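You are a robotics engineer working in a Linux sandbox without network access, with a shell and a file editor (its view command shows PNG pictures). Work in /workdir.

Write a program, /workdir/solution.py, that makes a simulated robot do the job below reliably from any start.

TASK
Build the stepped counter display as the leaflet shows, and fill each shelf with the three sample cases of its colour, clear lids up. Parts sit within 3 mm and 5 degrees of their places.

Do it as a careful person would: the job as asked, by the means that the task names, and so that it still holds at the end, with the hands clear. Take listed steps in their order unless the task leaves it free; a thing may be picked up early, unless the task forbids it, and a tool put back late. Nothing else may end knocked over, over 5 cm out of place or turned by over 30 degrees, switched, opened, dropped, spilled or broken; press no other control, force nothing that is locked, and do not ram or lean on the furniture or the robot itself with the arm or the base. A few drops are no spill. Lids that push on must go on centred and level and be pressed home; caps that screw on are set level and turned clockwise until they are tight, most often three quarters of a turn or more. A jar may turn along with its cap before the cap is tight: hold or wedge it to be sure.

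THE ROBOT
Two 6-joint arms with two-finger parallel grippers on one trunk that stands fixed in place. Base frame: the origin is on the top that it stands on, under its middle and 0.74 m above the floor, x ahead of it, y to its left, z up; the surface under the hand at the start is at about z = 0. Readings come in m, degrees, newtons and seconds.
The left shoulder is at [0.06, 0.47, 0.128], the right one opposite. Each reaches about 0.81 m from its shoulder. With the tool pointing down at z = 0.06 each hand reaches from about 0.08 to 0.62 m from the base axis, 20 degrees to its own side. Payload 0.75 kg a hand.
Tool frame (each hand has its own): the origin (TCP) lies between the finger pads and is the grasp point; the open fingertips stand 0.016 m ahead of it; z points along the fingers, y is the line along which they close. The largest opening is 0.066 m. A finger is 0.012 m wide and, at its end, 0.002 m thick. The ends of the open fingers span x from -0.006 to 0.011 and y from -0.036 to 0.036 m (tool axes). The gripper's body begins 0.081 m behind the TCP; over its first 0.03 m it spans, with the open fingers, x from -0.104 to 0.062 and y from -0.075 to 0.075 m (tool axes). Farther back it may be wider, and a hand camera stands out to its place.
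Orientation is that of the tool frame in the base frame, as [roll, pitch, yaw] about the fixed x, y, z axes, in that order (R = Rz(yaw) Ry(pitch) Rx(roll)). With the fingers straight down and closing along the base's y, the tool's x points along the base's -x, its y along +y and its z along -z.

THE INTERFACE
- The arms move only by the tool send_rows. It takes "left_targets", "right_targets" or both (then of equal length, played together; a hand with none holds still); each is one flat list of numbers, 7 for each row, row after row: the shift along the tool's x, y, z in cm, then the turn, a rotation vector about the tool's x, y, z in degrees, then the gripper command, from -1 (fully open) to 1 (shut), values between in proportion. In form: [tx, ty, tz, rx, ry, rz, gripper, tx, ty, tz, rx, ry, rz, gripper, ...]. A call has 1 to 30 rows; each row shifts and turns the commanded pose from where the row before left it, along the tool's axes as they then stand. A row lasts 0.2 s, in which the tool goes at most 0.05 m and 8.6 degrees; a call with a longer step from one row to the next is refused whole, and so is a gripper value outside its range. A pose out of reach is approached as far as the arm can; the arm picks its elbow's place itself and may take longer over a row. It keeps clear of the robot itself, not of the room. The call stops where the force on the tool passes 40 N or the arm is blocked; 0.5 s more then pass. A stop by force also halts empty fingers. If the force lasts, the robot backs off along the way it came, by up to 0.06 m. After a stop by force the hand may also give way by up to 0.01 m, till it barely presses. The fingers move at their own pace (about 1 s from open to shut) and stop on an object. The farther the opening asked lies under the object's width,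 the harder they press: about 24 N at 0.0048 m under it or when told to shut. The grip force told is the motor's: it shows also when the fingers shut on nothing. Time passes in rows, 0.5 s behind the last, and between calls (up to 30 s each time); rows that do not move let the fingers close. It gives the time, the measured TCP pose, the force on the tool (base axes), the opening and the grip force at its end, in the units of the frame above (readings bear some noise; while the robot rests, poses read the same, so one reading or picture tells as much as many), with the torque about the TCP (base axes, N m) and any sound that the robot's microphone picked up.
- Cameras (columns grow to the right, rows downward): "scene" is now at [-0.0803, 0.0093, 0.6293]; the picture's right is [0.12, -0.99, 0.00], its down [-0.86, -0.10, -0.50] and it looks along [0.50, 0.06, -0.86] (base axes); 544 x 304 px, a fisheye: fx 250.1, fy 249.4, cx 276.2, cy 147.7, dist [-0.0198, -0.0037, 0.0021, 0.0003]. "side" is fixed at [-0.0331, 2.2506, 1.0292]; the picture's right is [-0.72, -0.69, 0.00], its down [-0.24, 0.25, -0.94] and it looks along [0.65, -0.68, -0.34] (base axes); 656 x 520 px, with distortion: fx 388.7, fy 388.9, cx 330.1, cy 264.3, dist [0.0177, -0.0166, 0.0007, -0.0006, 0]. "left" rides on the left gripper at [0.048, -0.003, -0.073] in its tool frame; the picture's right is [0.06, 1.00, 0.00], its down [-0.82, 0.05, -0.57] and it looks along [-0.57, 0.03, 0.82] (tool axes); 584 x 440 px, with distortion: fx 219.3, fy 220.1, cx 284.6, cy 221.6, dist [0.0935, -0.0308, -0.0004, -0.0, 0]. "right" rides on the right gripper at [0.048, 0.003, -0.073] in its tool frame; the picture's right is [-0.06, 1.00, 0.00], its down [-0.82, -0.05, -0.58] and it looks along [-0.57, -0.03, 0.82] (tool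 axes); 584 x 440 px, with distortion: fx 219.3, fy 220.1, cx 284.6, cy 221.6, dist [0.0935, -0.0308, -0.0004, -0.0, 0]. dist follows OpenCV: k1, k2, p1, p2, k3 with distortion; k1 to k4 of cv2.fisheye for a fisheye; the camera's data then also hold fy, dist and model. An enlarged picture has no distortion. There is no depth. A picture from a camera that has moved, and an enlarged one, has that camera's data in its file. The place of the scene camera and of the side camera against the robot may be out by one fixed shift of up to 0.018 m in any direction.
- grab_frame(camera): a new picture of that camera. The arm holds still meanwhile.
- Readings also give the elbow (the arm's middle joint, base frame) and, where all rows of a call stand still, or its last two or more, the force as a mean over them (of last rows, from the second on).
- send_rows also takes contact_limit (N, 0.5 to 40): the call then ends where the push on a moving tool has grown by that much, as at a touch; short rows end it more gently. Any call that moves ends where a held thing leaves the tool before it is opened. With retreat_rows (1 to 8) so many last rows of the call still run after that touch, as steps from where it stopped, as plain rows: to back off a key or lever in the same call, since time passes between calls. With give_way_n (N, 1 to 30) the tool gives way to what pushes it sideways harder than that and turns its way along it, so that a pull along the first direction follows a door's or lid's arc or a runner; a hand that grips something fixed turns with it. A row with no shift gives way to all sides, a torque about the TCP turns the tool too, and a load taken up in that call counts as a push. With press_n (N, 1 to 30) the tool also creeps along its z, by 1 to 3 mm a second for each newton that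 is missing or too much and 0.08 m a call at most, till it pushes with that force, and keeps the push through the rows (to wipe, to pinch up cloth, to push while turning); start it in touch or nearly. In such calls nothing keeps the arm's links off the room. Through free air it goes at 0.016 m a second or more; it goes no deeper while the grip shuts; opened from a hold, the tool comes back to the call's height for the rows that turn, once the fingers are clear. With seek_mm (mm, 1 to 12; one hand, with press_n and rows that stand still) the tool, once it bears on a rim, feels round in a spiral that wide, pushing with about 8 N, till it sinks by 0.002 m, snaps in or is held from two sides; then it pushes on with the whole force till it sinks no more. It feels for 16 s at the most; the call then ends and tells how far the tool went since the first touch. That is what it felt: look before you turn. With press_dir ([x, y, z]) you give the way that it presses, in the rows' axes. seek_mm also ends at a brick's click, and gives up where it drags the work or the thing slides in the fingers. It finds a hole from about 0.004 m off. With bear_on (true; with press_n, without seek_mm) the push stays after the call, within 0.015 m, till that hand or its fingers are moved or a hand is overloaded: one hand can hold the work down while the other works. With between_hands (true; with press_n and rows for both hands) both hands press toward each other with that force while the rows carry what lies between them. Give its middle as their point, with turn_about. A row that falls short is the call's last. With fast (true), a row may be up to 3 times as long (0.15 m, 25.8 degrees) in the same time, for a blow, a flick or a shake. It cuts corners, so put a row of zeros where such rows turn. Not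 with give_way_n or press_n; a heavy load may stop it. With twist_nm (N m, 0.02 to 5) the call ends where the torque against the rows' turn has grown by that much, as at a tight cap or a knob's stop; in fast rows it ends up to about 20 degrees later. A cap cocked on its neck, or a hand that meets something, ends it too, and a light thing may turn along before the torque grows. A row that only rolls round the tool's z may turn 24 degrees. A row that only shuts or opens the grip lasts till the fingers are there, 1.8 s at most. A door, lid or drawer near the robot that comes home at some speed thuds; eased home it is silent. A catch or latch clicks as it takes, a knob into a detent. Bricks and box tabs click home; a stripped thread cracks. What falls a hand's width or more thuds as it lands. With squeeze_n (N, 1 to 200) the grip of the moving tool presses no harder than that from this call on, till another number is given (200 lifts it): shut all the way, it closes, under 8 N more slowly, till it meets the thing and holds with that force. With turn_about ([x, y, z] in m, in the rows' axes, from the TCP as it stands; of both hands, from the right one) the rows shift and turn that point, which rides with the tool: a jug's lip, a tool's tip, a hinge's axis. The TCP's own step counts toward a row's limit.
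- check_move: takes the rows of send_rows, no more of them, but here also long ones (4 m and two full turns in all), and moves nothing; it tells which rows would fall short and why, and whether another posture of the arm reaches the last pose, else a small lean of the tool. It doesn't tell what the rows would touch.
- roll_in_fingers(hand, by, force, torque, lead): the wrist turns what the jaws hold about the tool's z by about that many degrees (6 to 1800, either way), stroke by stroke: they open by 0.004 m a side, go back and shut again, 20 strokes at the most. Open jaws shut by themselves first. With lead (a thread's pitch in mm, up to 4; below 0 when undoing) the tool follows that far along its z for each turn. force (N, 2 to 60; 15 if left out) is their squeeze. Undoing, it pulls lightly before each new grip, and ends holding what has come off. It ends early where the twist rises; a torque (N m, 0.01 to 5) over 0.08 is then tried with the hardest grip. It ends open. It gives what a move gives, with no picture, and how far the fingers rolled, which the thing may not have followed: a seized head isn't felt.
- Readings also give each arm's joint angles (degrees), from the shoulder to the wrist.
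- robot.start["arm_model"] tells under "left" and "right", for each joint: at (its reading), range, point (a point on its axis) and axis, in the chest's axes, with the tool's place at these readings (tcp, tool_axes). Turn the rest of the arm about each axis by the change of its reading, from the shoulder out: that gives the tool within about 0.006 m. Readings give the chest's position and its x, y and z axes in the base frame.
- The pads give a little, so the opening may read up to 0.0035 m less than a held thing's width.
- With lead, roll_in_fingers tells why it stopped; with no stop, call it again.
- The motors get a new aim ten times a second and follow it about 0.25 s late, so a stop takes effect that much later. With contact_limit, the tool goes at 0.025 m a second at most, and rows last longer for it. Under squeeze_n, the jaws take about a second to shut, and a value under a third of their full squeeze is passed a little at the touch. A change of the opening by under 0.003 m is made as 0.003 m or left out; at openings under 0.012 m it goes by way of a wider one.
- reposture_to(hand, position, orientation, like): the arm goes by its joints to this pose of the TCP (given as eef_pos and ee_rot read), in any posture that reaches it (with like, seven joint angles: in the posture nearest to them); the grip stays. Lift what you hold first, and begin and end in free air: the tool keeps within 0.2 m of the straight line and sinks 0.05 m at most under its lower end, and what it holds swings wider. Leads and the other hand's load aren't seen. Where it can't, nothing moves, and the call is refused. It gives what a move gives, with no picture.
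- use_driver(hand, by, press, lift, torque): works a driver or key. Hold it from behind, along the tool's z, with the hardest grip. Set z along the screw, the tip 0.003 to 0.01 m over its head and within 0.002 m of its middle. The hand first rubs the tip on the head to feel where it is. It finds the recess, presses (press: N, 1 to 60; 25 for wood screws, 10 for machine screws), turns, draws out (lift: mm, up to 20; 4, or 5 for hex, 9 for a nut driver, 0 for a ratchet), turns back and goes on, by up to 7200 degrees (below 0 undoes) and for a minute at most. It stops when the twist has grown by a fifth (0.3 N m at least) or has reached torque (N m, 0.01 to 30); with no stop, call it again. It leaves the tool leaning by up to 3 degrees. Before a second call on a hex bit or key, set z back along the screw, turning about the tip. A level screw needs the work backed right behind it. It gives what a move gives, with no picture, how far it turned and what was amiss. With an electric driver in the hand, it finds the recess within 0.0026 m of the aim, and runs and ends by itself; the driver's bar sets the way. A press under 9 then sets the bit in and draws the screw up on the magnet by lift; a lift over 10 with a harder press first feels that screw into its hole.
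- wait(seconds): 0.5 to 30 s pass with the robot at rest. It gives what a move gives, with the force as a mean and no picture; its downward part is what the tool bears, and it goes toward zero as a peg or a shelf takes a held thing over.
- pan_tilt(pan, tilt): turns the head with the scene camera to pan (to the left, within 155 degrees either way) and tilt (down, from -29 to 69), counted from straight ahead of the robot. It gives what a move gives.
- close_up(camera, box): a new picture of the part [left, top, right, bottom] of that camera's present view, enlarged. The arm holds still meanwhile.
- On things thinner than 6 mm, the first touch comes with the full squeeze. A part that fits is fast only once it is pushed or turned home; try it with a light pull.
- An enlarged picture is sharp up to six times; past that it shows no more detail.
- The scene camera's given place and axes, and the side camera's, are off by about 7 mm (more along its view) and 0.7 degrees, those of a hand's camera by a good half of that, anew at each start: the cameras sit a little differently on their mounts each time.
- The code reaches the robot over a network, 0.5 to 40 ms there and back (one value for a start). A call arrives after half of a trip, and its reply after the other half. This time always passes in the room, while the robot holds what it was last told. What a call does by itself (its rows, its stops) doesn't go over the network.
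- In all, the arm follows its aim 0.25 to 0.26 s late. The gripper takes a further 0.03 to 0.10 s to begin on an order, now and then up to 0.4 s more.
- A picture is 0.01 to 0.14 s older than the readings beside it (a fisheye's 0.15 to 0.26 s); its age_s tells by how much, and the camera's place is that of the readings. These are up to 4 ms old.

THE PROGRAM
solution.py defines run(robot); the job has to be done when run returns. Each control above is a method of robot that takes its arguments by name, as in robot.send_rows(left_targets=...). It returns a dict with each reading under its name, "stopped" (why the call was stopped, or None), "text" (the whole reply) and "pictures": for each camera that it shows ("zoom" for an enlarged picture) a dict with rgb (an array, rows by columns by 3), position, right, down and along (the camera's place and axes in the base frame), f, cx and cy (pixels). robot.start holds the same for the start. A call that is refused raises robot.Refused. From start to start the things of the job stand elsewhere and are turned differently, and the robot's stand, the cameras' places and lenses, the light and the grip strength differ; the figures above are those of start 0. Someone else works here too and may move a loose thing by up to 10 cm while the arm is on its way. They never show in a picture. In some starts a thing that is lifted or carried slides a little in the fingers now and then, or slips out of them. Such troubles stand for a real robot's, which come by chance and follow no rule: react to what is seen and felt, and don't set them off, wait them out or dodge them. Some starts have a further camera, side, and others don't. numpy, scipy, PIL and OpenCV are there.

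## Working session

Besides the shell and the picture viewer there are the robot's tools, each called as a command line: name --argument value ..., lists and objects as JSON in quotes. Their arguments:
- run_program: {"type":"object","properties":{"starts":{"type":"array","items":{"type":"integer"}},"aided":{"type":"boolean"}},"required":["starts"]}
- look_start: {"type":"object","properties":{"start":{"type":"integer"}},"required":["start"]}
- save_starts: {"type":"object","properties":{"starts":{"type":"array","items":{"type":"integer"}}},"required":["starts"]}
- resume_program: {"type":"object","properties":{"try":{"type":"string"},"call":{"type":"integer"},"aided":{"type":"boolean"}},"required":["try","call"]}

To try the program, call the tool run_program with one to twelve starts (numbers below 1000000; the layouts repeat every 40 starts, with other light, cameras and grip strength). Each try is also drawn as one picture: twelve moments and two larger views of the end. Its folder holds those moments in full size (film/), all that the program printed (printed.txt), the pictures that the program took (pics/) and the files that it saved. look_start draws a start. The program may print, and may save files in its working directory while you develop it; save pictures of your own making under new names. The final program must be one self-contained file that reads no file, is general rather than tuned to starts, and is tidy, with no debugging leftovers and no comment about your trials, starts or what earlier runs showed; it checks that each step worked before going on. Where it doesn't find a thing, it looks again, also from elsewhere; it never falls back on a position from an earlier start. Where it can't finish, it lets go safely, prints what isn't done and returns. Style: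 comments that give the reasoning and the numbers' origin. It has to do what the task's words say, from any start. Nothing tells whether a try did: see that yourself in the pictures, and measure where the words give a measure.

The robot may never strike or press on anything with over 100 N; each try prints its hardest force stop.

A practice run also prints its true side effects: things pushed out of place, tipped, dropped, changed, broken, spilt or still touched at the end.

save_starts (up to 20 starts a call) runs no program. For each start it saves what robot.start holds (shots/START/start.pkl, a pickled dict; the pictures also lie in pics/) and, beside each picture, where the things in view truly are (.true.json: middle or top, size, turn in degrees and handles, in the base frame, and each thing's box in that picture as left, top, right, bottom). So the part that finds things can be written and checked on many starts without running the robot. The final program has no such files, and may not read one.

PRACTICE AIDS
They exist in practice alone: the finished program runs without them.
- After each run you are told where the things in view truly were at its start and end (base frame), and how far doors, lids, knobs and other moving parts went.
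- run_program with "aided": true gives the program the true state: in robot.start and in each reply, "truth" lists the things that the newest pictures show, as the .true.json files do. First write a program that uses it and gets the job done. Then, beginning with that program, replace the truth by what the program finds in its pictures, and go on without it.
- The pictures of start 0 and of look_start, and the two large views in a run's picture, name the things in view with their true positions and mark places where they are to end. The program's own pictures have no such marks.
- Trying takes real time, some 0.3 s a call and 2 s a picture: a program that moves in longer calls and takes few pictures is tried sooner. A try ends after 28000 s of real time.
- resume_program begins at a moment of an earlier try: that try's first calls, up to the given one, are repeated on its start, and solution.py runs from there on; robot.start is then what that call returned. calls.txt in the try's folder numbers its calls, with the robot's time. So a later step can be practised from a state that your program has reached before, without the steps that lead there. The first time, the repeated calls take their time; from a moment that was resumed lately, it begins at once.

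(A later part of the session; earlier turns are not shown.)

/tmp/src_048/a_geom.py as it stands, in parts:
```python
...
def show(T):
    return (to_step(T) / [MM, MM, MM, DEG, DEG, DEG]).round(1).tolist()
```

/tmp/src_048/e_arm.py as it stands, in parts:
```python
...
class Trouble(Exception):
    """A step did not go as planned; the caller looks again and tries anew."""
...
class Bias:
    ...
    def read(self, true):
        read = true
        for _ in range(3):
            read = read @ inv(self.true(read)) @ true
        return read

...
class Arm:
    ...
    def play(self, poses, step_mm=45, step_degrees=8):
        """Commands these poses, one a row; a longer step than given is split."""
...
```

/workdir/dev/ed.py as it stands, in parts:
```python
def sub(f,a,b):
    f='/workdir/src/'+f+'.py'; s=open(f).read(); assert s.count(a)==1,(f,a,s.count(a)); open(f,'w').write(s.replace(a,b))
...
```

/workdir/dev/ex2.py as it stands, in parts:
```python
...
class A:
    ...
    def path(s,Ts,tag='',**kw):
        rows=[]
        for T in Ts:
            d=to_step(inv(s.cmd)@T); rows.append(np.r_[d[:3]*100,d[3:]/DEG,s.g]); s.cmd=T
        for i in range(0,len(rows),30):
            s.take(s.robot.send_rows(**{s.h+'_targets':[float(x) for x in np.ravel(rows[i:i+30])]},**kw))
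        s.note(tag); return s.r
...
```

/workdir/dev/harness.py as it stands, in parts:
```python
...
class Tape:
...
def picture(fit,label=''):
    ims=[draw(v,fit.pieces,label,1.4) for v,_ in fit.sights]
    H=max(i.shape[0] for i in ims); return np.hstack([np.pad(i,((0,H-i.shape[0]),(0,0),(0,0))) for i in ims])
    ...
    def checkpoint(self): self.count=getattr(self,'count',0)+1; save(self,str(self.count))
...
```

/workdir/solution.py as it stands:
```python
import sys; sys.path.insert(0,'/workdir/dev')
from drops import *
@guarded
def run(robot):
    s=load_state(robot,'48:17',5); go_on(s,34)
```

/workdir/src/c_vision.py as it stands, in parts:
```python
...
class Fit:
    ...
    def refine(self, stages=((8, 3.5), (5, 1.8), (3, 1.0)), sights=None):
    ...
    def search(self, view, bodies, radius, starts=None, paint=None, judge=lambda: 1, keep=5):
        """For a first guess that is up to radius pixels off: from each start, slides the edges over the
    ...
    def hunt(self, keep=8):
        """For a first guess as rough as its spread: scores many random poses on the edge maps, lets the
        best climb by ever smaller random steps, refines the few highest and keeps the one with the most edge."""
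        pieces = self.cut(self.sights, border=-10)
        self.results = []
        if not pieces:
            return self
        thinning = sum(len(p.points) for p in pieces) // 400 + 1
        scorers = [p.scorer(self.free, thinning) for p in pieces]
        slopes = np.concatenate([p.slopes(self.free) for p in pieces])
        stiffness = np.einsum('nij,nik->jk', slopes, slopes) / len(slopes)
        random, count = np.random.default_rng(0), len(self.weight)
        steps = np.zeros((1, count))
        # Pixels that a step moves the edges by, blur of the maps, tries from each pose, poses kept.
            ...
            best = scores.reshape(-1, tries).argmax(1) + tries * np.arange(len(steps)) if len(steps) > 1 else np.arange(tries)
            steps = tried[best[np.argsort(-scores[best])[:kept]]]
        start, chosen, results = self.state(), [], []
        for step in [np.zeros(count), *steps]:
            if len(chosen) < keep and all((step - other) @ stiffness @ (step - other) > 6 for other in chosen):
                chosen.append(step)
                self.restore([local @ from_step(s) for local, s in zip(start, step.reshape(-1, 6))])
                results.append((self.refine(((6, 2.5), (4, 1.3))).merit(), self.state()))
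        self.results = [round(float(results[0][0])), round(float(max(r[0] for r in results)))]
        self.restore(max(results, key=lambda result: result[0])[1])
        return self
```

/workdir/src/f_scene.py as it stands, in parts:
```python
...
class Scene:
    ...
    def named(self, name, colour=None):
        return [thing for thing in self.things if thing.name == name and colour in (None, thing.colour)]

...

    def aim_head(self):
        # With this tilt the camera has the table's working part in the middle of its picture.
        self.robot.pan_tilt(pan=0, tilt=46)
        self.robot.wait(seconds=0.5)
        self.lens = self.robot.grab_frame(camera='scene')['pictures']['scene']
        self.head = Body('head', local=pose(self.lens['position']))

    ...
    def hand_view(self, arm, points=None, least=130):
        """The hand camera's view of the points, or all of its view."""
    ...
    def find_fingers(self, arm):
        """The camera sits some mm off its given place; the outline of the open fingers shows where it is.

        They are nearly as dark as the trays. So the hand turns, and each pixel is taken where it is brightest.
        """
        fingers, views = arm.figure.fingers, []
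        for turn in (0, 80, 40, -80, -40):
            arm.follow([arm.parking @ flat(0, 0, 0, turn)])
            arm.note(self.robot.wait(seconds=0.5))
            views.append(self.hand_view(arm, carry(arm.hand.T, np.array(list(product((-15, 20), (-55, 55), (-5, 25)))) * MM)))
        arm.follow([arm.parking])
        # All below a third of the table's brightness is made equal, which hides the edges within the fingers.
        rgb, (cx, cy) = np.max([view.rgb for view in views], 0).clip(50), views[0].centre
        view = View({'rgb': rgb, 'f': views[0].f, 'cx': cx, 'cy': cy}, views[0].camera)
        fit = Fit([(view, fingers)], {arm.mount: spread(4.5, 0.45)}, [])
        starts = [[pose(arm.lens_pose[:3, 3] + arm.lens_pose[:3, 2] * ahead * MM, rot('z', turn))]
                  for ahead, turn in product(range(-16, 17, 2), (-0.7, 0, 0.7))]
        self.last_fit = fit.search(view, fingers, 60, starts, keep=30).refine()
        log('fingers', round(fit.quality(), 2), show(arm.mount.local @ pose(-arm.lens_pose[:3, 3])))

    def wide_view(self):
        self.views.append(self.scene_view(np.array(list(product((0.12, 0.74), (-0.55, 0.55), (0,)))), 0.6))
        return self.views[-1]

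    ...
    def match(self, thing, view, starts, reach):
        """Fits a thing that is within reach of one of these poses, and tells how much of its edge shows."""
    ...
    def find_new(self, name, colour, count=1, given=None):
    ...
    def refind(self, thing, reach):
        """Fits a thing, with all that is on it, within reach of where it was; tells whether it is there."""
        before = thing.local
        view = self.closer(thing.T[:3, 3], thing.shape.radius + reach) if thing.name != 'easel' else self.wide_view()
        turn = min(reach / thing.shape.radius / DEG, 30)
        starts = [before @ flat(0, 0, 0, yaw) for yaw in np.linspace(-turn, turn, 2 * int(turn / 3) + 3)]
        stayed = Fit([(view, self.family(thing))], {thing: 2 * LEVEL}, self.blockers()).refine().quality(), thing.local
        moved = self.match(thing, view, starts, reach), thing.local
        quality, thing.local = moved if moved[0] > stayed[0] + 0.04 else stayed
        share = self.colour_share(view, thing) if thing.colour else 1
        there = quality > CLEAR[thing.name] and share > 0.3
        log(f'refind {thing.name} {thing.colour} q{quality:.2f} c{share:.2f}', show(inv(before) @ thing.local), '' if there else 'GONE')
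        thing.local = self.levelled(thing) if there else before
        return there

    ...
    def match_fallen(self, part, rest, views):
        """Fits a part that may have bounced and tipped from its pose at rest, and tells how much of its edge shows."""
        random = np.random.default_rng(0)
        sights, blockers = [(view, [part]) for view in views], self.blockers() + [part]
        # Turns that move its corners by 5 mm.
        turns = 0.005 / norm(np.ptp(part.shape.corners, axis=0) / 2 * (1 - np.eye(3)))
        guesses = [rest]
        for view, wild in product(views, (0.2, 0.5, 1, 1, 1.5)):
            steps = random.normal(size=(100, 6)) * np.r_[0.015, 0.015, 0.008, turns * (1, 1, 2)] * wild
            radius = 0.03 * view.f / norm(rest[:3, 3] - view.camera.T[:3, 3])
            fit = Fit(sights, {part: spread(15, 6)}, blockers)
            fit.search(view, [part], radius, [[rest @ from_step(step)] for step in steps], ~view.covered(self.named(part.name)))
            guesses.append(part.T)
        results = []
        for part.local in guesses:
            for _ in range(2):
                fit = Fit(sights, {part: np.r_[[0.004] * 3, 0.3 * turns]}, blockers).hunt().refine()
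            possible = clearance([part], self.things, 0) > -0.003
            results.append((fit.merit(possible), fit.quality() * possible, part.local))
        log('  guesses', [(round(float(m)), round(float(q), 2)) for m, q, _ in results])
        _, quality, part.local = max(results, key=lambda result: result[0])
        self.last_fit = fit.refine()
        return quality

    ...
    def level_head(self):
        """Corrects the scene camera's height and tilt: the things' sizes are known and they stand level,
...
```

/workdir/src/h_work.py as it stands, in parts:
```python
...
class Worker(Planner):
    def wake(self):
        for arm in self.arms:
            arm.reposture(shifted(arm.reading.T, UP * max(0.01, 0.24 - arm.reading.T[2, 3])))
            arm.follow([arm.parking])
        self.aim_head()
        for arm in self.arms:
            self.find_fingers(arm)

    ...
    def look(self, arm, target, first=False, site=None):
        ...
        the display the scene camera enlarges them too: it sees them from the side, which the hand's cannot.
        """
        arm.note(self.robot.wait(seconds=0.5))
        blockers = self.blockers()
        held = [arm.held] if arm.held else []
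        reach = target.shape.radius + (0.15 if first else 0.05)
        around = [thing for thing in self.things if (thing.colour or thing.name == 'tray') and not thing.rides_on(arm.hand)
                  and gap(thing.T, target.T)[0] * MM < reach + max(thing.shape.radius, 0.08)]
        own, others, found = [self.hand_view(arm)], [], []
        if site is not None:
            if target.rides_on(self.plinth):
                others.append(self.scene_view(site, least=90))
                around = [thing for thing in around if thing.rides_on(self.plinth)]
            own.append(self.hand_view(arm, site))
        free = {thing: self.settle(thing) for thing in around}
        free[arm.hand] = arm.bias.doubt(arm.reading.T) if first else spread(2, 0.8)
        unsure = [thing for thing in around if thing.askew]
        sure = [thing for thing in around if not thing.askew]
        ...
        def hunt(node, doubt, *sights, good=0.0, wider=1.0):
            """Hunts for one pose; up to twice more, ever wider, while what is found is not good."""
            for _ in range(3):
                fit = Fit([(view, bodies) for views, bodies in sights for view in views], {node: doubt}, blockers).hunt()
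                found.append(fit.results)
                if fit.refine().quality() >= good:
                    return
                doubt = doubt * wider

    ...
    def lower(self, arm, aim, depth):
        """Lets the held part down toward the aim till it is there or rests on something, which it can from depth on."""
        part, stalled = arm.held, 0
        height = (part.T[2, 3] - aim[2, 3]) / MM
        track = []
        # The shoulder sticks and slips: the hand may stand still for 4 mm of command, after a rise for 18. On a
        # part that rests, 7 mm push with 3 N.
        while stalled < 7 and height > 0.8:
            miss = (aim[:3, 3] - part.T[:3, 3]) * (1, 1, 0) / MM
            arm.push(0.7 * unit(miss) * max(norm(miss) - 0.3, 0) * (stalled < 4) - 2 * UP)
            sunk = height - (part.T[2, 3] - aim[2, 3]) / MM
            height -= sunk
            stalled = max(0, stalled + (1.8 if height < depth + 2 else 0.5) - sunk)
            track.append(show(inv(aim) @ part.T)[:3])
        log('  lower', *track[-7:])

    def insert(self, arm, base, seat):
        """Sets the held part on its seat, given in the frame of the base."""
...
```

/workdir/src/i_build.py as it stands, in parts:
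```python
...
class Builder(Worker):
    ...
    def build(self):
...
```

```bash
cd /workdir/src; cat i_build.py; cat ../dev/harness.py ../dev/drops.py ../dev/whole.py
```

```text
from h_work import *


# ------------------------------------------------------------------ the job

class Builder(Worker):
    def __init__(self, robot):
        super().__init__(robot)
        self.easel_start, self.stand = None, None
        self.troubles = 0  # since a part was last fitted
        self.carrying = None  # the base and the seat for the part that a hand holds
        self.stray = None  # a part that has gone missing, with its last known pose

    def places(self):
        """The places that are still empty, in the leaflet's order: kind of part, what it sits on, and where."""
        wanted = [('cheek', 'wood', self.plinth, (0, y, BOARD)) for y in (-CHEEK_Y, CHEEK_Y)]
        wanted += [('shelf', colour, self.plinth, (x, 0, BOARD + tread)) for colour, (x, tread) in STEPS.items()]
        for colour in STEPS:
            shelf = next(iter(self.named('shelf', colour)), None)
            wanted += [('case', colour, shelf, (0, y, POCKET_FLOOR)) for y in POCKETS]
        wanted += [('header', 'blue', self.plinth, (FORK_X, 0, BOARD + FORK_FLOOR - TONGUE))]
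        return [(name, colour, base, pose(np.array(at) * MM)) for name, colour, base, at in wanted
                if not any(part.parent is base and part.seat is not None and norm(part.seat[:3, 3] / MM - at) < 1
                           for part in self.named(name, colour))]

    def make_room(self):
        """Where the leaflet leaves the arms too little room, it is pushed back by 35 mm, well within 5 cm."""
        for easel in self.named('easel'):
            if self.easel_start is None:
                if min(self.best_stand(for_cheeks)[0] for for_cheeks in (True, False)) > 0.1:
                    return
                self.easel_start = easel.T
            for _ in range(3):
                left = 35 - gap(self.easel_start, easel.T)[0]
                log('easel', show(inv(self.easel_start) @ easel.T))
                if left < 7:
                    return
                arm, before, after = self.best_push(easel, min(left, 22))
                if arm is None:
                    return
                arm.asked = 0
                self.travel(arm, self.hover_over(arm, before, 60))
                arm.steer(shifted(before, UP * 0.02), 2, 2)
                arm.steer(before, 2, 2, 3)
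                arm.follow([after], step_mm=4)
                arm.steer(after, 2, 3, 3)
                log('pushed', show(inv(after) @ arm.hand.T))
                arm.follow([before, shifted(before, UP * 0.04)], step_mm=10)
                easel.local = shifted(easel.T, -easel.T[:3, 0] * min(left, 22) * MM)
                self.park()
                self.views = []
                if not self.refind(easel, 0.025):
                    raise Lost(easel)

    def stand_plinth(self, for_cheeks):
        """Slides and turns the plinth to where both arms can work on it."""
        plinth = self.plinth
        merit, goal = self.best_stand(for_cheeks)
        bare = len(self.family(plinth)) == 1
        turn = self.plinth_turn(goal, 180 if bare else 360)
        log('stand', round(merit, 2), show(goal), turn)
        for _ in range(6):
            now = flat(*plinth.T[:3, 3], yaw_of(goal) - turn)
            if abs(turn) < 12 and self.stand_merit(now, for_cheeks) > min(merit - 0.08, 0.45) or max(gap(now, goal)) < 3:
                break
            way = self.plinth_way(goal, turn)
            if not self.best_stroke(plinth, way)[2]:
                break
            self.slide(plinth, way)
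            rest = turn - wrap(yaw_of(plinth.T) - yaw_of(way[0]) - turn / 2) - turn / 2
            turn = rest + wrap(yaw_of(goal) - yaw_of(plinth.T) - rest, 180 if bare else 360)
            log('  now', show(plinth.T), turn)
        if bare:
            plinth.local = min((plinth.T @ half for half in plinth.shape.alike), key=lambda T: gap(T, goal)[1])
        self.stand = for_cheeks

    def pull_near(self, shelf):
        """Slides a far shelf sideways toward the robot, by 72 mm at most; tells whether there was room and reach for it."""
        toward = -shelf.T[:3, 0] * np.sign(shelf.T[0, 0])
        others = [thing for thing in self.parts(shelf) if thing.name != 'tray']
        way = [shelf.T]
        while len(way) < 7 and norm(self.right.chain.shoulder - way[-1][:3, 3]) > 0.53:
            ghost = Body('shelf', shelf.shape, shifted(way[-1], toward * 0.012))
            if clearance([ghost], others, 0.02) < 0.018:
                break
            way.append(ghost.T)
        if self.best_stroke(shelf, way)[2] < 2:
            return False
        self.slide(shelf, way)
        return True

    def look_out(self, point, distances):
        """Takes a free hand to where its camera sees the point, from another side after each trouble; gives its arm."""
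        for arm in sorted(self.arms, key=lambda arm: norm(arm.chain.shoulder - point)):
            lookouts = [] if arm.held else self.lookouts(arm, point, distances)
            if lookouts:
                self.travel(arm, lookouts[3 * self.troubles % len(lookouts)])
                return arm

    def second_look(self, part, base, seat):
        """Inspects a doubted part once more; tells whether it sits on its seat after all."""
        arm = self.look_out(part.T[:3, 3], (0.07, 0.1, 0.15))
        return arm and self.inspect(arm, part, base, seat, True)

    def locate(self, part):
        """Looks closely round the place where a part was last, as it may lie there tilted or on the display."""
        rest = self.resting(part)
        arm = self.look_out(carry(rest, part.shape.middle), (0.11, 0.15, 0.19))
        if not arm:
            return
        under = min([self.plinth, self.tray_at(rest[:3, 3])], key=lambda thing: gap(thing.T, rest)[0] * MM - thing.shape.radius)
        self.look(arm, under, True)
        around = np.concatenate([carry(rest, part.shape.corners) + by for by in product((-0.04, 0.04), (-0.04, 0.04), (0,))])
        quality = self.match_fallen(part, rest, [self.hand_view(arm, around), self.scene_view(around)])
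        log('fallen', part.name, round(quality, 2), show(inv(rest) @ part.T), show(part.T))
        if quality > CLEAR[part.name] + 0.1:
            part.put(part.T, under if max(gap(part.T, self.levelled(part))) > 2 else None)
            self.things.append(part)

    def pick(self, name, colour, seat):
        """Of the loose parts of this kind and the two arms, the pair that does best: arm, part and way."""
        parts = [part for part in self.named(name, colour) if part.seat is None]
        if not parts:
            self.search(name, colour)
            parts = [part for part in self.named(name, colour) if part.seat is None]
        # What lies askew on the display is in the way of the others.
        parts = [part for part in parts if part.askew] or parts
        options = []
        for part in parts:
            for arm in sorted(self.arms, key=lambda arm: norm(arm.chain.shoulder - part.T[:3, 3])):
                options.append((arm, part, self.choose(arm, part, seat)))
                if options[-1][2][0] > 0.15:
                    break
        return max(options, key=lambda option: option[2][0])

    def fill(self, name, colour, base, seat):
        """Does one step toward filling this place."""
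        arm = next((arm for arm in self.arms if arm.held), None)
        if arm is None:
            arm, part, (merit, hold, opening, T) = self.pick(name, colour, base.T @ seat)
            log('FILL', name, colour, show(seat)[:3], arm.name, round(merit, 2), show(part.T), hold is not None and show(hold))
            # The far shelf is at the end of the arm's reach, where it steers poorly.
            if name == 'shelf' and not part.askew and (not merit or arm.chain.joints(part.T @ hold)[2] < 38):
                if self.pull_near(part):
                    return
            if part.askew and self.second_look(part, base, seat):
                return
            if not merit:
                self.stand = None
                raise Trouble(f'no hand can bring the {colour} {name} to its place')
            self.carrying = base, inv(base.T) @ T
            self.fetch(arm, part, hold, opening)
        part, (base, seat) = arm.held, self.carrying
        self.insert(arm, base, seat)
        self.let_go(arm, base.T @ seat, base)
        self.inspect(arm, part, base, seat)

    def search(self, name, colour):
        """Looks for a missing part with the scene camera, then with the hands' cameras from above."""
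        count = len(self.named(name, colour)) + 1
        self.park()
        self.survey()
        for x, y in product((0.4, 0.55, 0.27), (0, 0.3, -0.3)):
            arm = len(self.named(name, colour)) < count and self.look_out((x, y, 0), (0.15, 0.19))
            if arm:
                arm.note(self.robot.wait(seconds=0.5))
                self.views = [self.hand_view(arm)]
                self.find_new(name, colour, count, self.views[0])
        if len(self.named(name, colour)) < count:
            raise Trouble(f'the {colour} {name} is nowhere to be seen')

    def step(self):
        """Does the next piece of the job; tells whether there was one."""
        for arm in self.arms:
            if not arm.bias.looks:
                self.sight_in(arm, self.troubles)
        if not self.places():
            self.park()
            self.survey()
        if not self.places():
            return False
        name, colour, base, seat = self.places()[0]
        if name in ('cheek', 'shelf') and self.stand != (name == 'cheek') and not any(arm.held for arm in self.arms):
            self.park()
            self.survey()
            self.make_room()
            self.stand_plinth(name == 'cheek')
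        else:
            self.fill(name, colour, base, seat)
        return True

    def lose(self, part):
        self.forget(part)
        part.put(part.T)
        self.stray = part

    def clear_hands(self, put_back):
        """Takes both hands away from the work. A part that is still held stays so, or is put back."""
        for arm in self.arms:
            arm.note(self.robot.wait(seconds=0.5))
            if arm.held and not arm.feels(GRIPS[arm.held.name][0]):
                self.lose(arm.held)
                arm.held = None
            if arm.at_work:
                arm.rise(40)
            if arm.held and put_back:
                self.put_back(arm)
        self.park()

    def recover(self, trouble):
        """Gets the hands clear and finds out how things lie now."""
        lost = trouble.thing if isinstance(trouble, Lost) else None
        if lost and lost.name in GRIPPED and lost.seat is None and not any(arm.held is lost for arm in self.arms):
            self.lose(lost)
        self.clear_hands(isinstance(trouble, BadHold) or self.troubles > 3)
        self.survey()
        if self.stray:
            name, colour = self.stray.name, self.stray.colour
            # The survey takes all things to stand level. One that it finds at the old place needs a closer look.
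            for twin in self.named(name, colour):
                if twin.parent is None and norm((twin.T - self.stray.T)[:2, 3]) < 0.008:
                    self.forget(twin)
            if len(self.named(name, colour)) < GRIPPED[name]:
                self.locate(Body(name, self.stray.shape, self.stray.T, colour=colour))
                self.park()
                self.survey()
            if len(self.named(name, colour)) == GRIPPED[name]:
                self.stray = None

    def build(self):
        self.wake()
        self.first_survey()
        trouble, fewest = None, len(self.places())
        while self.troubles < 10:
            self.checkpoint()
            try:
                if trouble:
                    self.recover(trouble)
                    trouble = None
                if not self.step():
                    return
            except Trouble as new:
                log('TROUBLE', new)
                print('Trying again:', new)
                trouble, self.troubles = new, self.troubles + 1
            if len(self.places()) < fewest:
                self.troubles, self.tried, fewest = 0, [], len(self.places())
        raise trouble

    def checkpoint(self):
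        pass

    def finish(self):
        """Sets down what a hand still holds and gets both clear; tells what is not done."""
        for _ in range(3):
            try:
                self.clear_hands(True)
                break
            except (Trouble, self.robot.Refused) as trouble:
                print('While letting go:', trouble)
        if not self.named('plinth'):
            return ['everything']
        return [f'{colour} {name}' for name, colour, _, _ in self.places()]


def run(robot):
    builder = Builder(robot)
    try:
        builder.build()
    except (Trouble, robot.Refused) as trouble:
        print('Giving up:', trouble)
    undone = builder.finish()
    print('Not in place: ' + ', '.join(undone) if undone else 'The display is built and filled.')
# development wrapper: counts calls, saves state, looks (for offline replay) and overlays
import sys,pickle,os,traceback; sys.path.insert(0,'/workdir/src'); sys.path.insert(0,'/workdir/dev')
import c_vision
from dv import *
class Proxy:
    def __init__(s,robot,n=0): s.__dict__.update(robot=robot,n=n,start=robot.start,Refused=robot.Refused,last=robot.start,tape=None)
    def __getattr__(s,name):
        if name.startswith('__'): raise AttributeError(name)
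        def f(**k):
            s.n+=1; s.last=r=getattr(s.robot,name)(**k)
            if s.tape is not None: s.tape.append(pack(r))
            return r
        return f
    def __reduce__(s): return (int,())
def pack(r):
    r={k:v for k,v in r.items() if k!='text'}
    if r.get('pictures'): r['pictures']={c:{**m,'rgb':cv2.imencode('.png',m['rgb'])[1]} for c,m in r['pictures'].items()}
    return r
def dumps(s,*extra):
    views,s.views=s.views,[]
    for o in (s,*s.arms):
        if o.lens is not None: o.lens={**o.lens,'rgb':np.zeros(o.lens['rgb'].shape[:2]+(0,))}
    b=pickle.dumps((s,*extra)); s.views=views; return b
def save(s,tag):
    open(f'state_{tag}.pkl','wb').write(dumps(s,s.robot.n)); log('STATE',tag,'call',s.robot.n)
def rdir(run):
    run=str(run); n,_,st=run.partition(':'); return glob.glob(f'/workdir/runs/{int(n):03d}_start{st or "*"}')[0]
def load_state(robot,run,tag):
    s,n=pickle.load(open(f'{rdir(run)}/state_{tag}.pkl','rb')); s.robot=Proxy(robot,n); renew(s)
    for a in s.arms: a.robot=s.robot
    return s
class Tape:
    def __init__(s,t): s.t=list(t)
    def __getattr__(s,name):
        def f(**k):
            r=dict(s.t.pop(0))
            if r.get('pictures'): r['pictures']={c:{**m,'rgb':cv2.imdecode(m['rgb'],1)} for c,m in r['pictures'].items()}
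            return r
        return f
def load_look(run,k):
    b,tape=pickle.load(open(f'{rdir(run)}/look{k:03d}.pkl','rb')); s,a,kw=pickle.loads(b); s.robot=Tape(tape); return renew(s),a,kw
K=[0]
def picture(fit,label=''):
    ims=[draw(v,fit.pieces,label,1.4) for v,_ in fit.sights]
    H=max(i.shape[0] for i in ims); return np.hstack([np.pad(i,((0,H-i.shape[0]),(0,0),(0,0))) for i in ims])
def watch(cls):
    look=cls.look
    def wrapped(self,*a,**k):
        K[0]+=1; self.last_fit=None; b=dumps(self,a,k); self.robot.tape=[]; log('   ov',K[0],'after call',self.robot.n)
        try: return look(self,*a,**k)
        finally:
            pickle.dump((b,self.robot.tape),open(f'look{K[0]:03d}.pkl','wb')); self.robot.tape=None
            if self.last_fit: cv2.imwrite(f'ov{K[0]:03d}.jpg',picture(self.last_fit,f'{K[0]} {a[1].name}')); self.last_fit=None
    cls.look=wrapped
    def checkpoint(self): self.count=getattr(self,'count',0)+1; save(self,str(self.count))
    cls.checkpoint=checkpoint
def guarded(f):
    def run(robot):
        try: f(robot)
        except Exception: print(traceback.format_exc()[-900:])
    return run
def renew(s):
    import d_shapes as D
    new={n:getattr(D,n+'_shape')() for n in('plinth','cheek','shelf','case','header','easel')}; s.shapes.update(new)
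    for t in s.things:
        if t.name in new: t.shape=new[t.name]
        if not hasattr(t,'seat'): t.seat=pose((0,np.sign(t.local[1,3])*.088,.008)) if t.name=='cheek' else None
        if t.seat is not None and t.name=='cheek': t.seat[2,3]=D.BOARD*MM
        if t.seat is not None and t.name=='shelf': t.seat[2,3]=(D.BOARD+D.STEPS[t.colour][1])*MM
    return s
_renew=renew
def renew(s):
    for k,v in dict(tried=[],stray=None).items():
        if not hasattr(s,k): setattr(s,k,v)
    return _renew(s)
def go_on(s,steps,trouble=None):
    """the build loop, for so many steps"""
    from e_arm import Trouble
    fewest=len(s.places())
    for _ in range(steps):
        s.checkpoint()
        try:
            if trouble: s.recover(trouble); trouble=None
            if not s.step(): break
        except Trouble as new: log('TROUBLE',new); print('T:',str(new)[:70]); trouble=new; s.troubles+=1
        if len(s.places())<fewest: s.troubles,s.tried,fewest=0,[],len(s.places())
    print('places left',len(s.places()))
import sys; sys.path.insert(0,'/workdir/dev')
from harness import *
import i_build
from i_build import *
watch(Builder)
mf=Builder.match_fallen
def match_fallen(s,part,rest,views):
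    note=s.robot.n; open(f'fallen{note}.pkl','wb').write(dumps(s,part,rest,views))
    q=mf(s,part,rest,views); cv2.imwrite(f'fallen{note}.jpg',picture(s.last_fit,f'{note} {q:.2f}')); s.last_fit=None; return q
Builder.match_fallen=match_fallen
rng=np.random.default_rng(1); done=set(); low=Builder.lower; KINDS_DROPPED=('shelf','case'); SIG=5
def lower(s,arm,aim,depth):
    k=len(s.places())
    if k in done or arm.held.name not in KINDS_DROPPED: return low(s,arm,aim,depth)
    done.add(k); by=np.r_[rng.normal(size=2)*SIG,rng.uniform(8,30)]; log('DROP',by.round(1))
    arm.push((0,0,by[2]+8)); arm.push((*by[:2],0)); arm.grip(min(66,GRIPS[arm.held.name][0]+16)); arm.rise(30); arm.grip(0); arm.held.put(shifted(arm.held.T,-UP*0.03),arm.pads)
    raise Trouble('dropped')
Builder.lower=lower
import sys; sys.path.insert(0,'/workdir/dev')
from harness import *
import i_build
watch(i_build.Builder)
@guarded
def run(robot): i_build.run(Proxy(robot))
```

```bash
cd /workdir/dev; cat ed.py; cat smoke.py; cat lg tr; python3 -c "import pyflakes" ; python3 -c "import pycodestyle"; python3 --version
```

```text
def sub(f,a,b):
    f='/workdir/src/'+f+'.py'; s=open(f).read(); assert s.count(a)==1,(f,a,s.count(a)); open(f,'w').write(s.replace(a,b))
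def span(f,a,z,b):
    """replace from the start of a up to (not including) z"""
    f='/workdir/src/'+f+'.py'; s=open(f).read(); assert s.count(a)==1,(f,a,s.count(a)); i=s.index(a); j=s.index(z,i+1) if z else len(s); open(f,'w').write(s[:i]+b+s[j:])
# runs the whole job without vision on an ideal robot; python3 smoke.py start [trouble probability]
from world import *
import a_geom,e_arm,f_scene,g_plan,h_work,i_build,random,time
from i_build import *
V='v' in sys.argv
for m in (e_arm,f_scene,g_plan,h_work,i_build): m.log=lambda *a:print(*a) if V and a[0] in('FILL','stand','TROUBLE','easel','stroke') else None
p=float(sys.argv[2]); random.seed(int(sys.argv[1]))
class B(Builder):
    def wake(s): pass
    def first_survey(s): pass
    def survey(s): pass
    def refind(s,t,r): return True
    def look(s,arm,target,first=False,site=None,**k):
        arm.note(s.robot.wait()); arm.remember_bias()
        if random.random()<p: raise random.choice([Trouble('x'),BadHold('y'),Lost(arm.held or s.plinth)])
Arm.feels=lambda s,w:True
s=world(int(sys.argv[1]),B); t=time.time()
i_build.Builder=lambda r:s
for c in s.named('holder'): c.put(c.T,s.named('tray')[0])
i_build.run(s.robot); print(round(time.time()-t),'s')
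#!/bin/bash
# lg RUN[:start] [pattern] : the log without steering lines
r=${1%%:*}; s='*'; [[ $1 == *:* ]] && s=${1##*:}
grep -v "steer\|   ov \|  drag" /workdir/runs/$(printf %03d $r)_start$s/log.txt | grep -E "${2:-.}" | sed 's/, / /g' | cut -c1-${3:-210}
#!/bin/bash
# tr RUN:start [lines before] [max troubles]: the log lines before each trouble
r=${1%%:*}; s=${1##*:}
grep -v "steer\|  drag\|^refind.* $\|^find" /workdir/runs/$(printf %03d $r)_start$s/log.txt | awk '/^   ov/{o="["$2"] ";next}{print o $0;o=""}' | grep -m ${3:-99} -B${2:-4} TROUBLE | sed 's/, / /g' | cut -c1-${4:-200}
Python 3.13.15Traceback (most recent call last):
  File "<string>", line 1, in <module>
    import pyflakes
ModuleNotFoundError: No module named 'pyflakes'
Traceback (most recent call last):
  File "<string>", line 1, in <module>
    import pycodestyle
ModuleNotFoundError: No module named 'pycodestyle'
```

```bash
cd /workdir/dev; cp -r ../src /tmp/src_051; PYTHONPATH=. python3 - <<'E'
from ed import *
sub('c_vision',"        self.results = []\n","        self.results = []  # DBG\n")
sub('c_vision',"round(float(max(r[0] for r in results)))]\n","round(float(max(r[0] for r in results)))]  # DBG\n")
sub('f_scene',"        self.last_fit = fit.search(view, fingers, 60, starts, keep=30).refine()\n","        fit.search(view, fingers, 60, starts, keep=30).refine()\n        self.last_fit = fit  # DBG\n")
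sub('f_scene',"        self.last_fit = fit.refine()\n","        self.last_fit = fit.refine()  # DBG\n")
sub('h_work',"        own, others, found = [self.hand_view(arm)], [], []\n","        own, others = [self.hand_view(arm)], []\n        found = []  # DBG\n")
sub('h_work',"                found.append(fit.results)\n","                found.append(fit.results)  # DBG\n")
sub('h_work',"        self.last_fit = fit\n","        self.last_fit = fit  # DBG\n")
sub('h_work',"        track = []\n","        track = []  # DBG\n")
sub('h_work',"            track.append(show(inv(aim) @ part.T)[:3])\n","            track.append(show(inv(aim) @ part.T)[:3])  # DBG\n")
sub('i_build',"            self.checkpoint()\n","            self.checkpoint()  # DBG\n")
sub('f_scene','''    def aim_head(self):
        # With this tilt the camera has the table's working part in the middle of its picture.
        self.robot.pan_tilt(pan=0, tilt=46)
''','''    def aim_head(self, pan, tilt):
        self.robot.pan_tilt(pan=pan, tilt=tilt)
''')
sub('f_scene','''        self.wide_view()
        for kind in [('plinth', 'wood')] + KINDS[:3]:
            self.find_new(*kind)
        self.level_head()
''','''        # The first aim has the table's working part in the middle of the picture; the others are for looking again.
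        for aim in ((0, 46), (8, 38), (-8, 54)):
            self.things, self.views = [], []
            self.aim_head(*aim)
            self.wide_view()
            for kind in [('plinth', 'wood')] + KINDS[:3]:
                self.find_new(*kind)
            if all(self.named(name) for name in ('plinth', 'cheek', 'shelf')):
                break
        else:
            raise Trouble('the plinth or its parts are nowhere to be seen')
        self.level_head()
''')
sub('h_work',"        self.aim_head()\n","")
E
cat > build.py <<'E'
# concatenates src into one file without the debugging; python3 build.py [out]
import ast,glob,re,sys
HEAD=open('/workdir/src/head.txt').read()
parts=[]
for f in sorted(glob.glob('/workdir/src/[a-z]_*.py')):
    s=open(f).read(); lines=s.split('\n'); drop=set()
    for n in ast.walk(ast.parse(s)):
        if isinstance(n,ast.Expr) and isinstance(n.value,ast.Call) and getattr(n.value.func,'id','')=='log' \
           or isinstance(n,ast.FunctionDef) and n.name in('log','show','checkpoint') \
           or isinstance(n,ast.ImportFrom) and re.match(r'[a-z]_',n.module):
            drop|=set(range(n.lineno-1,n.end_lineno+(isinstance(n,ast.FunctionDef) and n.col_offset>0)))
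    parts.append('\n'.join(l for i,l in enumerate(lines) if i not in drop and not l.endswith('# DBG')).strip('\n'))
text=HEAD+'\n\n\n'.join(parts)+'\n'
text=re.sub(r'\n{4,}','\n\n\n',text)
out=sys.argv[1] if sys.argv[1:] else '/workdir/solution.py'
open(out,'w').write(text)
tree=ast.parse(text)
# unused locals, names and attributes; long lines
for fn in ast.walk(tree):
    if isinstance(fn,ast.FunctionDef):
        st={n.id for n in ast.walk(fn) if isinstance(n,ast.Name) and isinstance(n.ctx,ast.Store)}|{a.arg for a in fn.args.args}
        ld={n.id for n in ast.walk(fn) if isinstance(n,ast.Name) and isinstance(n.ctx,ast.Load)}
        if st-ld-{'_','self'}: print('unused in',fn.name,st-ld-{'_','self'})
names={n.id for n in ast.walk(tree) if isinstance(n,ast.Name) and isinstance(n.ctx,ast.Load)}|{n.attr for n in ast.walk(tree) if isinstance(n,ast.Attribute) and isinstance(n.ctx,ast.Load)}
defs={n.name for n in ast.walk(tree) if isinstance(n,(ast.FunctionDef,ast.ClassDef))}|{n.attr for n in ast.walk(tree) if isinstance(n,ast.Attribute) and isinstance(n.ctx,ast.Store)}|{t.id for n in tree.body if isinstance(n,ast.Assign) for x in n.targets for t in ast.walk(x) if isinstance(t,ast.Name)}|{a.asname or a.name for n in tree.body if isinstance(n,(ast.Import,ast.ImportFrom)) for a in n.names}
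print('never read:',sorted(d for d in defs-names if not d.startswith('__')))
import builtins
bound=defs|{n.id for n in ast.walk(tree) if isinstance(n,ast.Name) and isinstance(n.ctx,ast.Store)}|{n.arg for n in ast.walk(tree) if isinstance(n,ast.arg)}|{n.name for n in ast.walk(tree) if isinstance(n,ast.ExceptHandler)}|set(dir(builtins))
print('undefined:',{n.id for n in ast.walk(tree) if isinstance(n,ast.Name)}-bound)
print(text.count('\n'),'lines; longer than 130:',[i+1 for i,l in enumerate(text.split('\n')) if len(l)>130])
E
cat > ../src/head.txt <<'E'
"""Builds the stepped counter display and fills it with the sample cases.

The order is the leaflet's: two cheeks into the plinth's grooves, the pink, teal and yellow shelves onto their
tabs, three cases into each shelf, the header into the forks. Before the cheeks and again before the shelves the
plinth is slid to where the arms can work on it.

The arms are soft and their readings are off by more than the parts' play. So every thing has a model of its
edges, and before each grasp and each insertion the hand, the held part and the seat are fitted to fresh
pictures. Each part is inspected on its seat before the next is fetched. When a step fails, the hands are taken
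away, the table is surveyed anew, and the job goes on from how the things lie then.
"""
E
python3 build.py; python3 -c "import sys; sys.path.insert(0,'/workdir'); import solution"; sed -n 1,30p ../solution.py
```

```text
never read: ['run', 'tilt_of']
undefined: set()
2154 lines; longer than 130: [1541]
"""Builds the stepped counter display and fills it with the sample cases.

The order is the leaflet's: two cheeks into the plinth's grooves, the pink, teal and yellow shelves onto their
tabs, three cases into each shelf, the header into the forks. Before the cheeks and again before the shelves the
plinth is slid to where the arms can work on it.

The arms are soft and their readings are off by more than the parts' play. So every thing has a model of its
edges, and before each grasp and each insertion the hand, the held part and the seat are fitted to fresh
pictures. Each part is inspected on its seat before the next is fetched. When a step fails, the hands are taken
away, the table is surveyed anew, and the job goes on from how the things lie then.
"""
from functools import cached_property
from itertools import combinations, product

import cv2
import numpy as np
from scipy.linalg import block_diag
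from scipy.ndimage import gaussian_filter1d
from scipy.spatial import ConvexHull
from scipy.spatial.transform import Rotation

MM = 0.001
DEG = np.pi / 180
UP = np.array([0.0, 0.0, 1.0])


# ------------------------------------------------------------------ poses (4 x 4 matrices, metres)

def pose(at=(0, 0, 0), turn=None):
    T = np.eye(4)
```

run_program --starts '[40,41,42,43]'

```text
start 40: the program ran to its end; ended at 1079 s after 963 calls; force stops 0; side effects: none; picture: runs/052_start40/film.png
truly, at the start (base frame, m): display plinth middle [0.52, 0.017, 0.011], turned 100.0 degrees; stepped cheek middle [0.53, 0.187, 0.055], turned 90.0 degrees; stepped cheek middle [0.53, 0.235, 0.055], turned 90.0 degrees; display shelf middle [0.562, -0.266, 0.009], turned 102.0 degrees; sample case middle [0.53, 0.345, 0.013], turned 83.0 degrees; sample case middle [0.605, 0.285, 0.013], turned 83.0 degrees; sample case middle [0.364, 0.391, 0.009], turned 147.0 degrees; display shelf middle [0.49, -0.282, 0.009], turned 102.0 degrees; sample case middle [0.605, 0.405, 0.013], turned 93.0 degrees; sample case middle [0.427, 0.28, 0.013], turned -6.0 degrees; sample case middle [0.53, 0.285, 0.013], turned 98.0 degrees; display shelf middle [0.635, -0.251, 0.009], turned 102.0 degrees; sample case middle [0.469, 0.39, 0.013], turned 44.0 degrees; sample case middle [0.552, 0.422, 0.013], turned 163.0 degrees; sample case middle [0.605, 0.345, 0.013], turned 88.0 degrees; header sign middle [0.429, -0.294, 0.042], turned 102.0 degrees
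truly, at the end (base frame, m): display plinth middle [0.458, 0.016, 0.011], turned -149.0 degrees; stepped cheek middle [0.383, -0.03, 0.06], turned -149.0 degrees; stepped cheek middle [0.534, 0.061, 0.06], turned -149.0 degrees; display shelf middle [0.428, 0.067, 0.038], turned 31.0 degrees; sample case middle [0.475, 0.095, 0.046], turned 121.0 degrees; sample case middle [0.428, 0.066, 0.046], turned 32.0 degrees; sample case middle [0.382, 0.038, 0.046], turned 121.0 degrees; display shelf middle [0.455, 0.022, 0.06], turned 31.0 degrees; sample case middle [0.502, 0.05, 0.068], turned 31.0 degrees; sample case middle [0.409, -0.007, 0.068], turned 31.0 degrees; sample case middle [0.455, 0.022, 0.068], turned 121.0 degrees; display shelf middle [0.482, -0.023, 0.082], turned 31.0 degrees; sample case middle [0.436, -0.051, 0.09], turned 122.0 degrees; sample case middle [0.528, 0.005, 0.09], turned -149.0 degrees; sample case middle [0.482, -0.023, 0.09], turned 122.0 degrees; header sign middle [0.499, -0.05, 0.119], turned 32.0 degrees
The display is built and filled.

start 41: the program ran to its end; ended at 1067 s after 977 calls; force stops 0; side effects: none; picture: runs/052_start41/film.png
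truly, at the start (base frame, m): display plinth middle [0.498, -0.008, 0.011], turned 84.0 degrees; stepped cheek middle [0.48, 0.187, 0.055], turned 90.0 degrees; stepped cheek middle [0.48, 0.235, 0.055], turned 90.0 degrees; display shelf middle [0.508, -0.296, 0.009], turned 80.0 degrees; sample case middle [0.48, 0.345, 0.013], turned 83.0 degrees; sample case middle [0.555, 0.285, 0.013], turned 83.0 degrees; sample case middle [0.384, 0.284, 0.013], turned -45.0 degrees; display shelf middle [0.435, -0.283, 0.009], turned 80.0 degrees; sample case middle [0.563, 0.419, 0.013], turned -130.0 degrees; sample case middle [0.31, 0.346, 0.009], turned 131.0 degrees; sample case middle [0.48, 0.285, 0.013], turned 98.0 degrees; display shelf middle [0.581, -0.31, 0.009], turned 80.0 degrees; sample case middle [0.405, 0.345, 0.013], turned 98.0 degrees; sample case middle [0.423, 0.418, 0.013], turned -31.0 degrees; sample case middle [0.555, 0.345, 0.013], turned 88.0 degrees; header sign middle [0.374, -0.272, 0.042], turned 80.0 degrees
truly, at the end (base frame, m): display plinth middle [0.434, -0.007, 0.011], turned -149.0 degrees; stepped cheek middle [0.359, -0.053, 0.06], turned -149.0 degrees; stepped cheek middle [0.509, 0.039, 0.06], turned -149.0 degrees; display shelf middle [0.403, 0.043, 0.038], turned 31.0 degrees; sample case middle [0.358, 0.015, 0.046], turned 122.0 degrees; sample case middle [0.403, 0.043, 0.046], turned 121.0 degrees; sample case middle [0.45, 0.071, 0.046], turned 31.0 degrees; display shelf middle [0.43, -0.001, 0.06], turned 31.0 degrees; sample case middle [0.384, -0.029, 0.068], turned -58.0 degrees; sample case middle [0.477, 0.027, 0.068], turned 122.0 degrees; sample case middle [0.431, -0.001, 0.068], turned 121.0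 degrees; display shelf middle [0.458, -0.045, 0.082], turned -149.0 degrees; sample case middle [0.412, -0.073, 0.09], turned 122.0 degrees; sample case middle [0.504, -0.018, 0.09], turned 32.0 degrees; sample case middle [0.458, -0.045, 0.09], turned 121.0 degrees; header sign middle [0.475, -0.073, 0.119], turned -149.0 degrees
The display is built and filled.

start 42: the program ran to its end; ended at 1083 s after 943 calls; force stops 0; side effects: none; picture: runs/052_start42/film.png
truly, at the start (base frame, m): display plinth middle [0.552, -0.061, 0.011], turned -161.0 degrees; stepped cheek middle [0.53, 0.137, 0.055], turned 90.0 degrees; stepped cheek middle [0.53, 0.185, 0.055], turned 90.0 degrees; display shelf middle [0.567, -0.347, 0.009], turned 97.0 degrees; sample case middle [0.53, 0.295, 0.013], turned 83.0 degrees; sample case middle [0.535, 0.234, 0.013], turned 42.0 degrees; sample case middle [0.455, 0.355, 0.013], turned 83.0 degrees; display shelf middle [0.493, -0.356, 0.009], turned 97.0 degrees; sample case middle [0.605, 0.355, 0.013], turned 93.0 degrees; sample case middle [0.455, 0.235, 0.013], turned 93.0 degrees; sample case middle [0.362, 0.331, 0.009], turned -20.0 degrees; display shelf middle [0.64, -0.338, 0.009], turned 97.0 degrees; sample case middle [0.455, 0.295, 0.013], turned 98.0 degrees; sample case middle [0.53, 0.355, 0.013], turned 88.0 degrees; sample case middle [0.619, 0.223, 0.013], turned -93.0 degrees; header sign middle [0.432, -0.364, 0.042], turned 97.0 degrees
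truly, at the end (base frame, m): display plinth middle [0.429, -0.031, 0.011], turned 20.0 degrees; stepped cheek middle [0.346, -0.062, 0.06], turned -160.0 degrees; stepped cheek middle [0.512, -0.002, 0.06], turned -160.0 degrees; display shelf middle [0.408, 0.024, 0.038], turned 20.0 degrees; sample case middle [0.358, 0.005, 0.046], turned 110.0 degrees; sample case middle [0.409, 0.025, 0.046], turned 110.0 degrees; sample case middle [0.46, 0.042, 0.046], turned 110.0 degrees; display shelf middle [0.426, -0.025, 0.06], turned 20.0 degrees; sample case middle [0.477, -0.006, 0.068], turned 110.0 degrees; sample case middle [0.376, -0.043, 0.068], turned -160.0 degrees; sample case middle [0.427, -0.025, 0.068], turned -70.0 degrees; display shelf middle [0.445, -0.073, 0.082], turned -160.0 degrees; sample case middle [0.496, -0.055, 0.09], turned -160.0 degrees; sample case middle [0.393, -0.093, 0.09], turned 110.0 degrees; sample case middle [0.445, -0.074, 0.09], turned -160.0 degrees; header sign middle [0.456, -0.104, 0.119], turned 20.0 degrees
The display is built and filled.

start 43: the program ran to its end; ended at 1148 s after 1019 calls; force stops 0; side effects: none; picture: runs/052_start43/film.png
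truly, at the start (base frame, m): display plinth middle [0.513, -0.043, 0.011], turned 87.0 degrees; stepped cheek middle [0.53, 0.137, 0.055], turned 90.0 degrees; stepped cheek middle [0.53, 0.185, 0.055], turned 90.0 degrees; display shelf middle [0.546, -0.344, 0.009], turned 98.0 degrees; sample case middle [0.521, 0.317, 0.013], turned -127.0 degrees; sample case middle [0.605, 0.235, 0.013], turned 83.0 degrees; sample case middle [0.455, 0.355, 0.013], turned 83.0 degrees; display shelf middle [0.473, -0.353, 0.009], turned 98.0 degrees; sample case middle [0.586, 0.345, 0.013], turned 88.0 degrees; sample case middle [0.455, 0.235, 0.013], turned 93.0 degrees; sample case middle [0.53, 0.235, 0.013], turned 98.0 degrees; display shelf middle [0.619, -0.334, 0.009], turned 98.0 degrees; sample case middle [0.455, 0.295, 0.013], turned 98.0 degrees; sample case middle [0.361, 0.233, 0.009], turned 82.0 degrees; sample case middle [0.605, 0.295, 0.013], turned 88.0 degrees; header sign middle [0.411, -0.362, 0.042], turned 98.0 degrees
truly, at the end (base frame, m): display plinth middle [0.46, -0.044, 0.011], turned -141.0 degrees; stepped cheek middle [0.391, -0.1, 0.06], turned -141.0 degrees; stepped cheek middle [0.528, 0.011, 0.06], turned -141.0 degrees; display shelf middle [0.423, 0.002, 0.038], turned 39.0 degrees; sample case middle [0.381, -0.032, 0.046], turned -51.0 degrees; sample case middle [0.423, 0.001, 0.046], turned 39.0 degrees; sample case middle [0.464, 0.035, 0.046], turned 129.0 degrees; display shelf middle [0.454, -0.038, 0.06], turned 39.0 degrees; sample case middle [0.497, -0.005, 0.068], turned 129.0 degrees; sample case middle [0.412, -0.072, 0.068], turned -141.0 degrees; sample case middle [0.454, -0.038, 0.068], turned 129.0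 degrees; display shelf middle [0.487, -0.078, 0.082], turned 39.0 degrees; sample case middle [0.53, -0.043, 0.09], turned -141.0 degrees; sample case middle [0.486, -0.078, 0.09], turned -141.0 degrees; sample case middle [0.445, -0.111, 0.09], turned 129.0 degrees; header sign middle [0.508, -0.104, 0.119], turned 39.0 degrees
The display is built and filled.
```

```bash
cd /workdir/dev; cp ../solution.py /tmp/solution_052.py; cat fal.py; ls ../runs/051*/fallen*; time python3 fal.py 51 445 638 705 819
```

```text
# fal.py RUN [n...] : replays the fits of fallen parts
from harness import *
import f_scene,time; f_scene.log=print
fs=sorted(glob.glob(rdir(sys.argv[1])+'/fallen*.pkl'),key=lambda f:int(f.split('fallen')[1][:-4])); ims=[]
for f in fs:
    n=f.split('fallen')[1][:-4]
    if sys.argv[2:] and n not in sys.argv[2:]: continue
    s,part,rest,views=pickle.load(open(f,'rb')); t=time.time(); q=s.match_fallen(part,rest,views)
    print(n,part.name,round(q,2),show(inv(rest)@part.T),'on plinth',show(inv(s.plinth.T)@part.T),round(time.time()-t),'s'); ims.append(picture(s.last_fit,f'{n} {q:.2f}'))
sheet(ims,2,scale=0.6)
../runs/051_start17/fallen323.jpg
../runs/051_start17/fallen323.pkl
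../runs/051_start17/fallen445.jpg
../runs/051_start17/fallen445.pkl
../runs/051_start17/fallen571.jpg
../runs/051_start17/fallen571.pkl
../runs/051_start17/fallen638.jpg
../runs/051_start17/fallen638.pkl
../runs/051_start17/fallen705.jpg
../runs/051_start17/fallen705.pkl
../runs/051_start17/fallen819.jpg
../runs/051_start17/fallen819.pkl
../runs/051_start17/fallen868.jpg
../runs/051_start17/fallen868.pkl
  guesses [(189, 0.85), (189, 0.85), (189, 0.85), (189, 0.85), (189, 0.85), (189, 0.85), (189, 0.85), (189, 0.85), (189, 0.85), (189, 0.85), (189, 0.85)]
445 shelf 0.85 [-8.1, 13.4, -3.1, -1.1, -25.7, -0.0] on plinth [20.7, -0.4, 61.3, -39.8, 0.1, -175.5] 13 s
  guesses [(57, 0.51), (57, 0.51), (57, 0.51), (57, 0.51), (48, 0.48), (57, 0.51), (57, 0.51), (57, 0.51), (57, 0.51), (56, 0.51), (57, 0.51)]
638 case 0.51 [-2.5, -6.9, -3.1, 0.8, 0.3, 0.6] on plinth [59.8, 54.4, 37.8, 0.6, -0.3, -89.0] 11 s
  guesses [(53, 0.52), (44, 0.46), (52, 0.51), (53, 0.52), (44, 0.46), (17, 0.28), (53, 0.52), (21, 0.32), (53, 0.51), (53, 0.52), (53, 0.51)]
705 case 0.52 [-13.6, -2.6, -4.3, -0.1, 0.6, 0.5] on plinth [59.2, -55.0, 37.1, -0.4, 0.2, 0.3] 12 s
  guesses [(28, 0.41), (29, 0.41), (29, 0.41), (27, 0.41), (29, 0.42), (0, 0.0), (27, 0.42), (12, 0.26), (13, 0.27), (12, 0.26), (13, 0.27)]
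819 case 0.42 [-13.2, -1.6, -11.5, -3.5, -2.5, 1.5] on plinth [59.5, -53.6, 29.9, -3.8, -2.9, 1.3] 11 s
real	0m47.003s
user	1m3.599s
sys	0m1.355s
```

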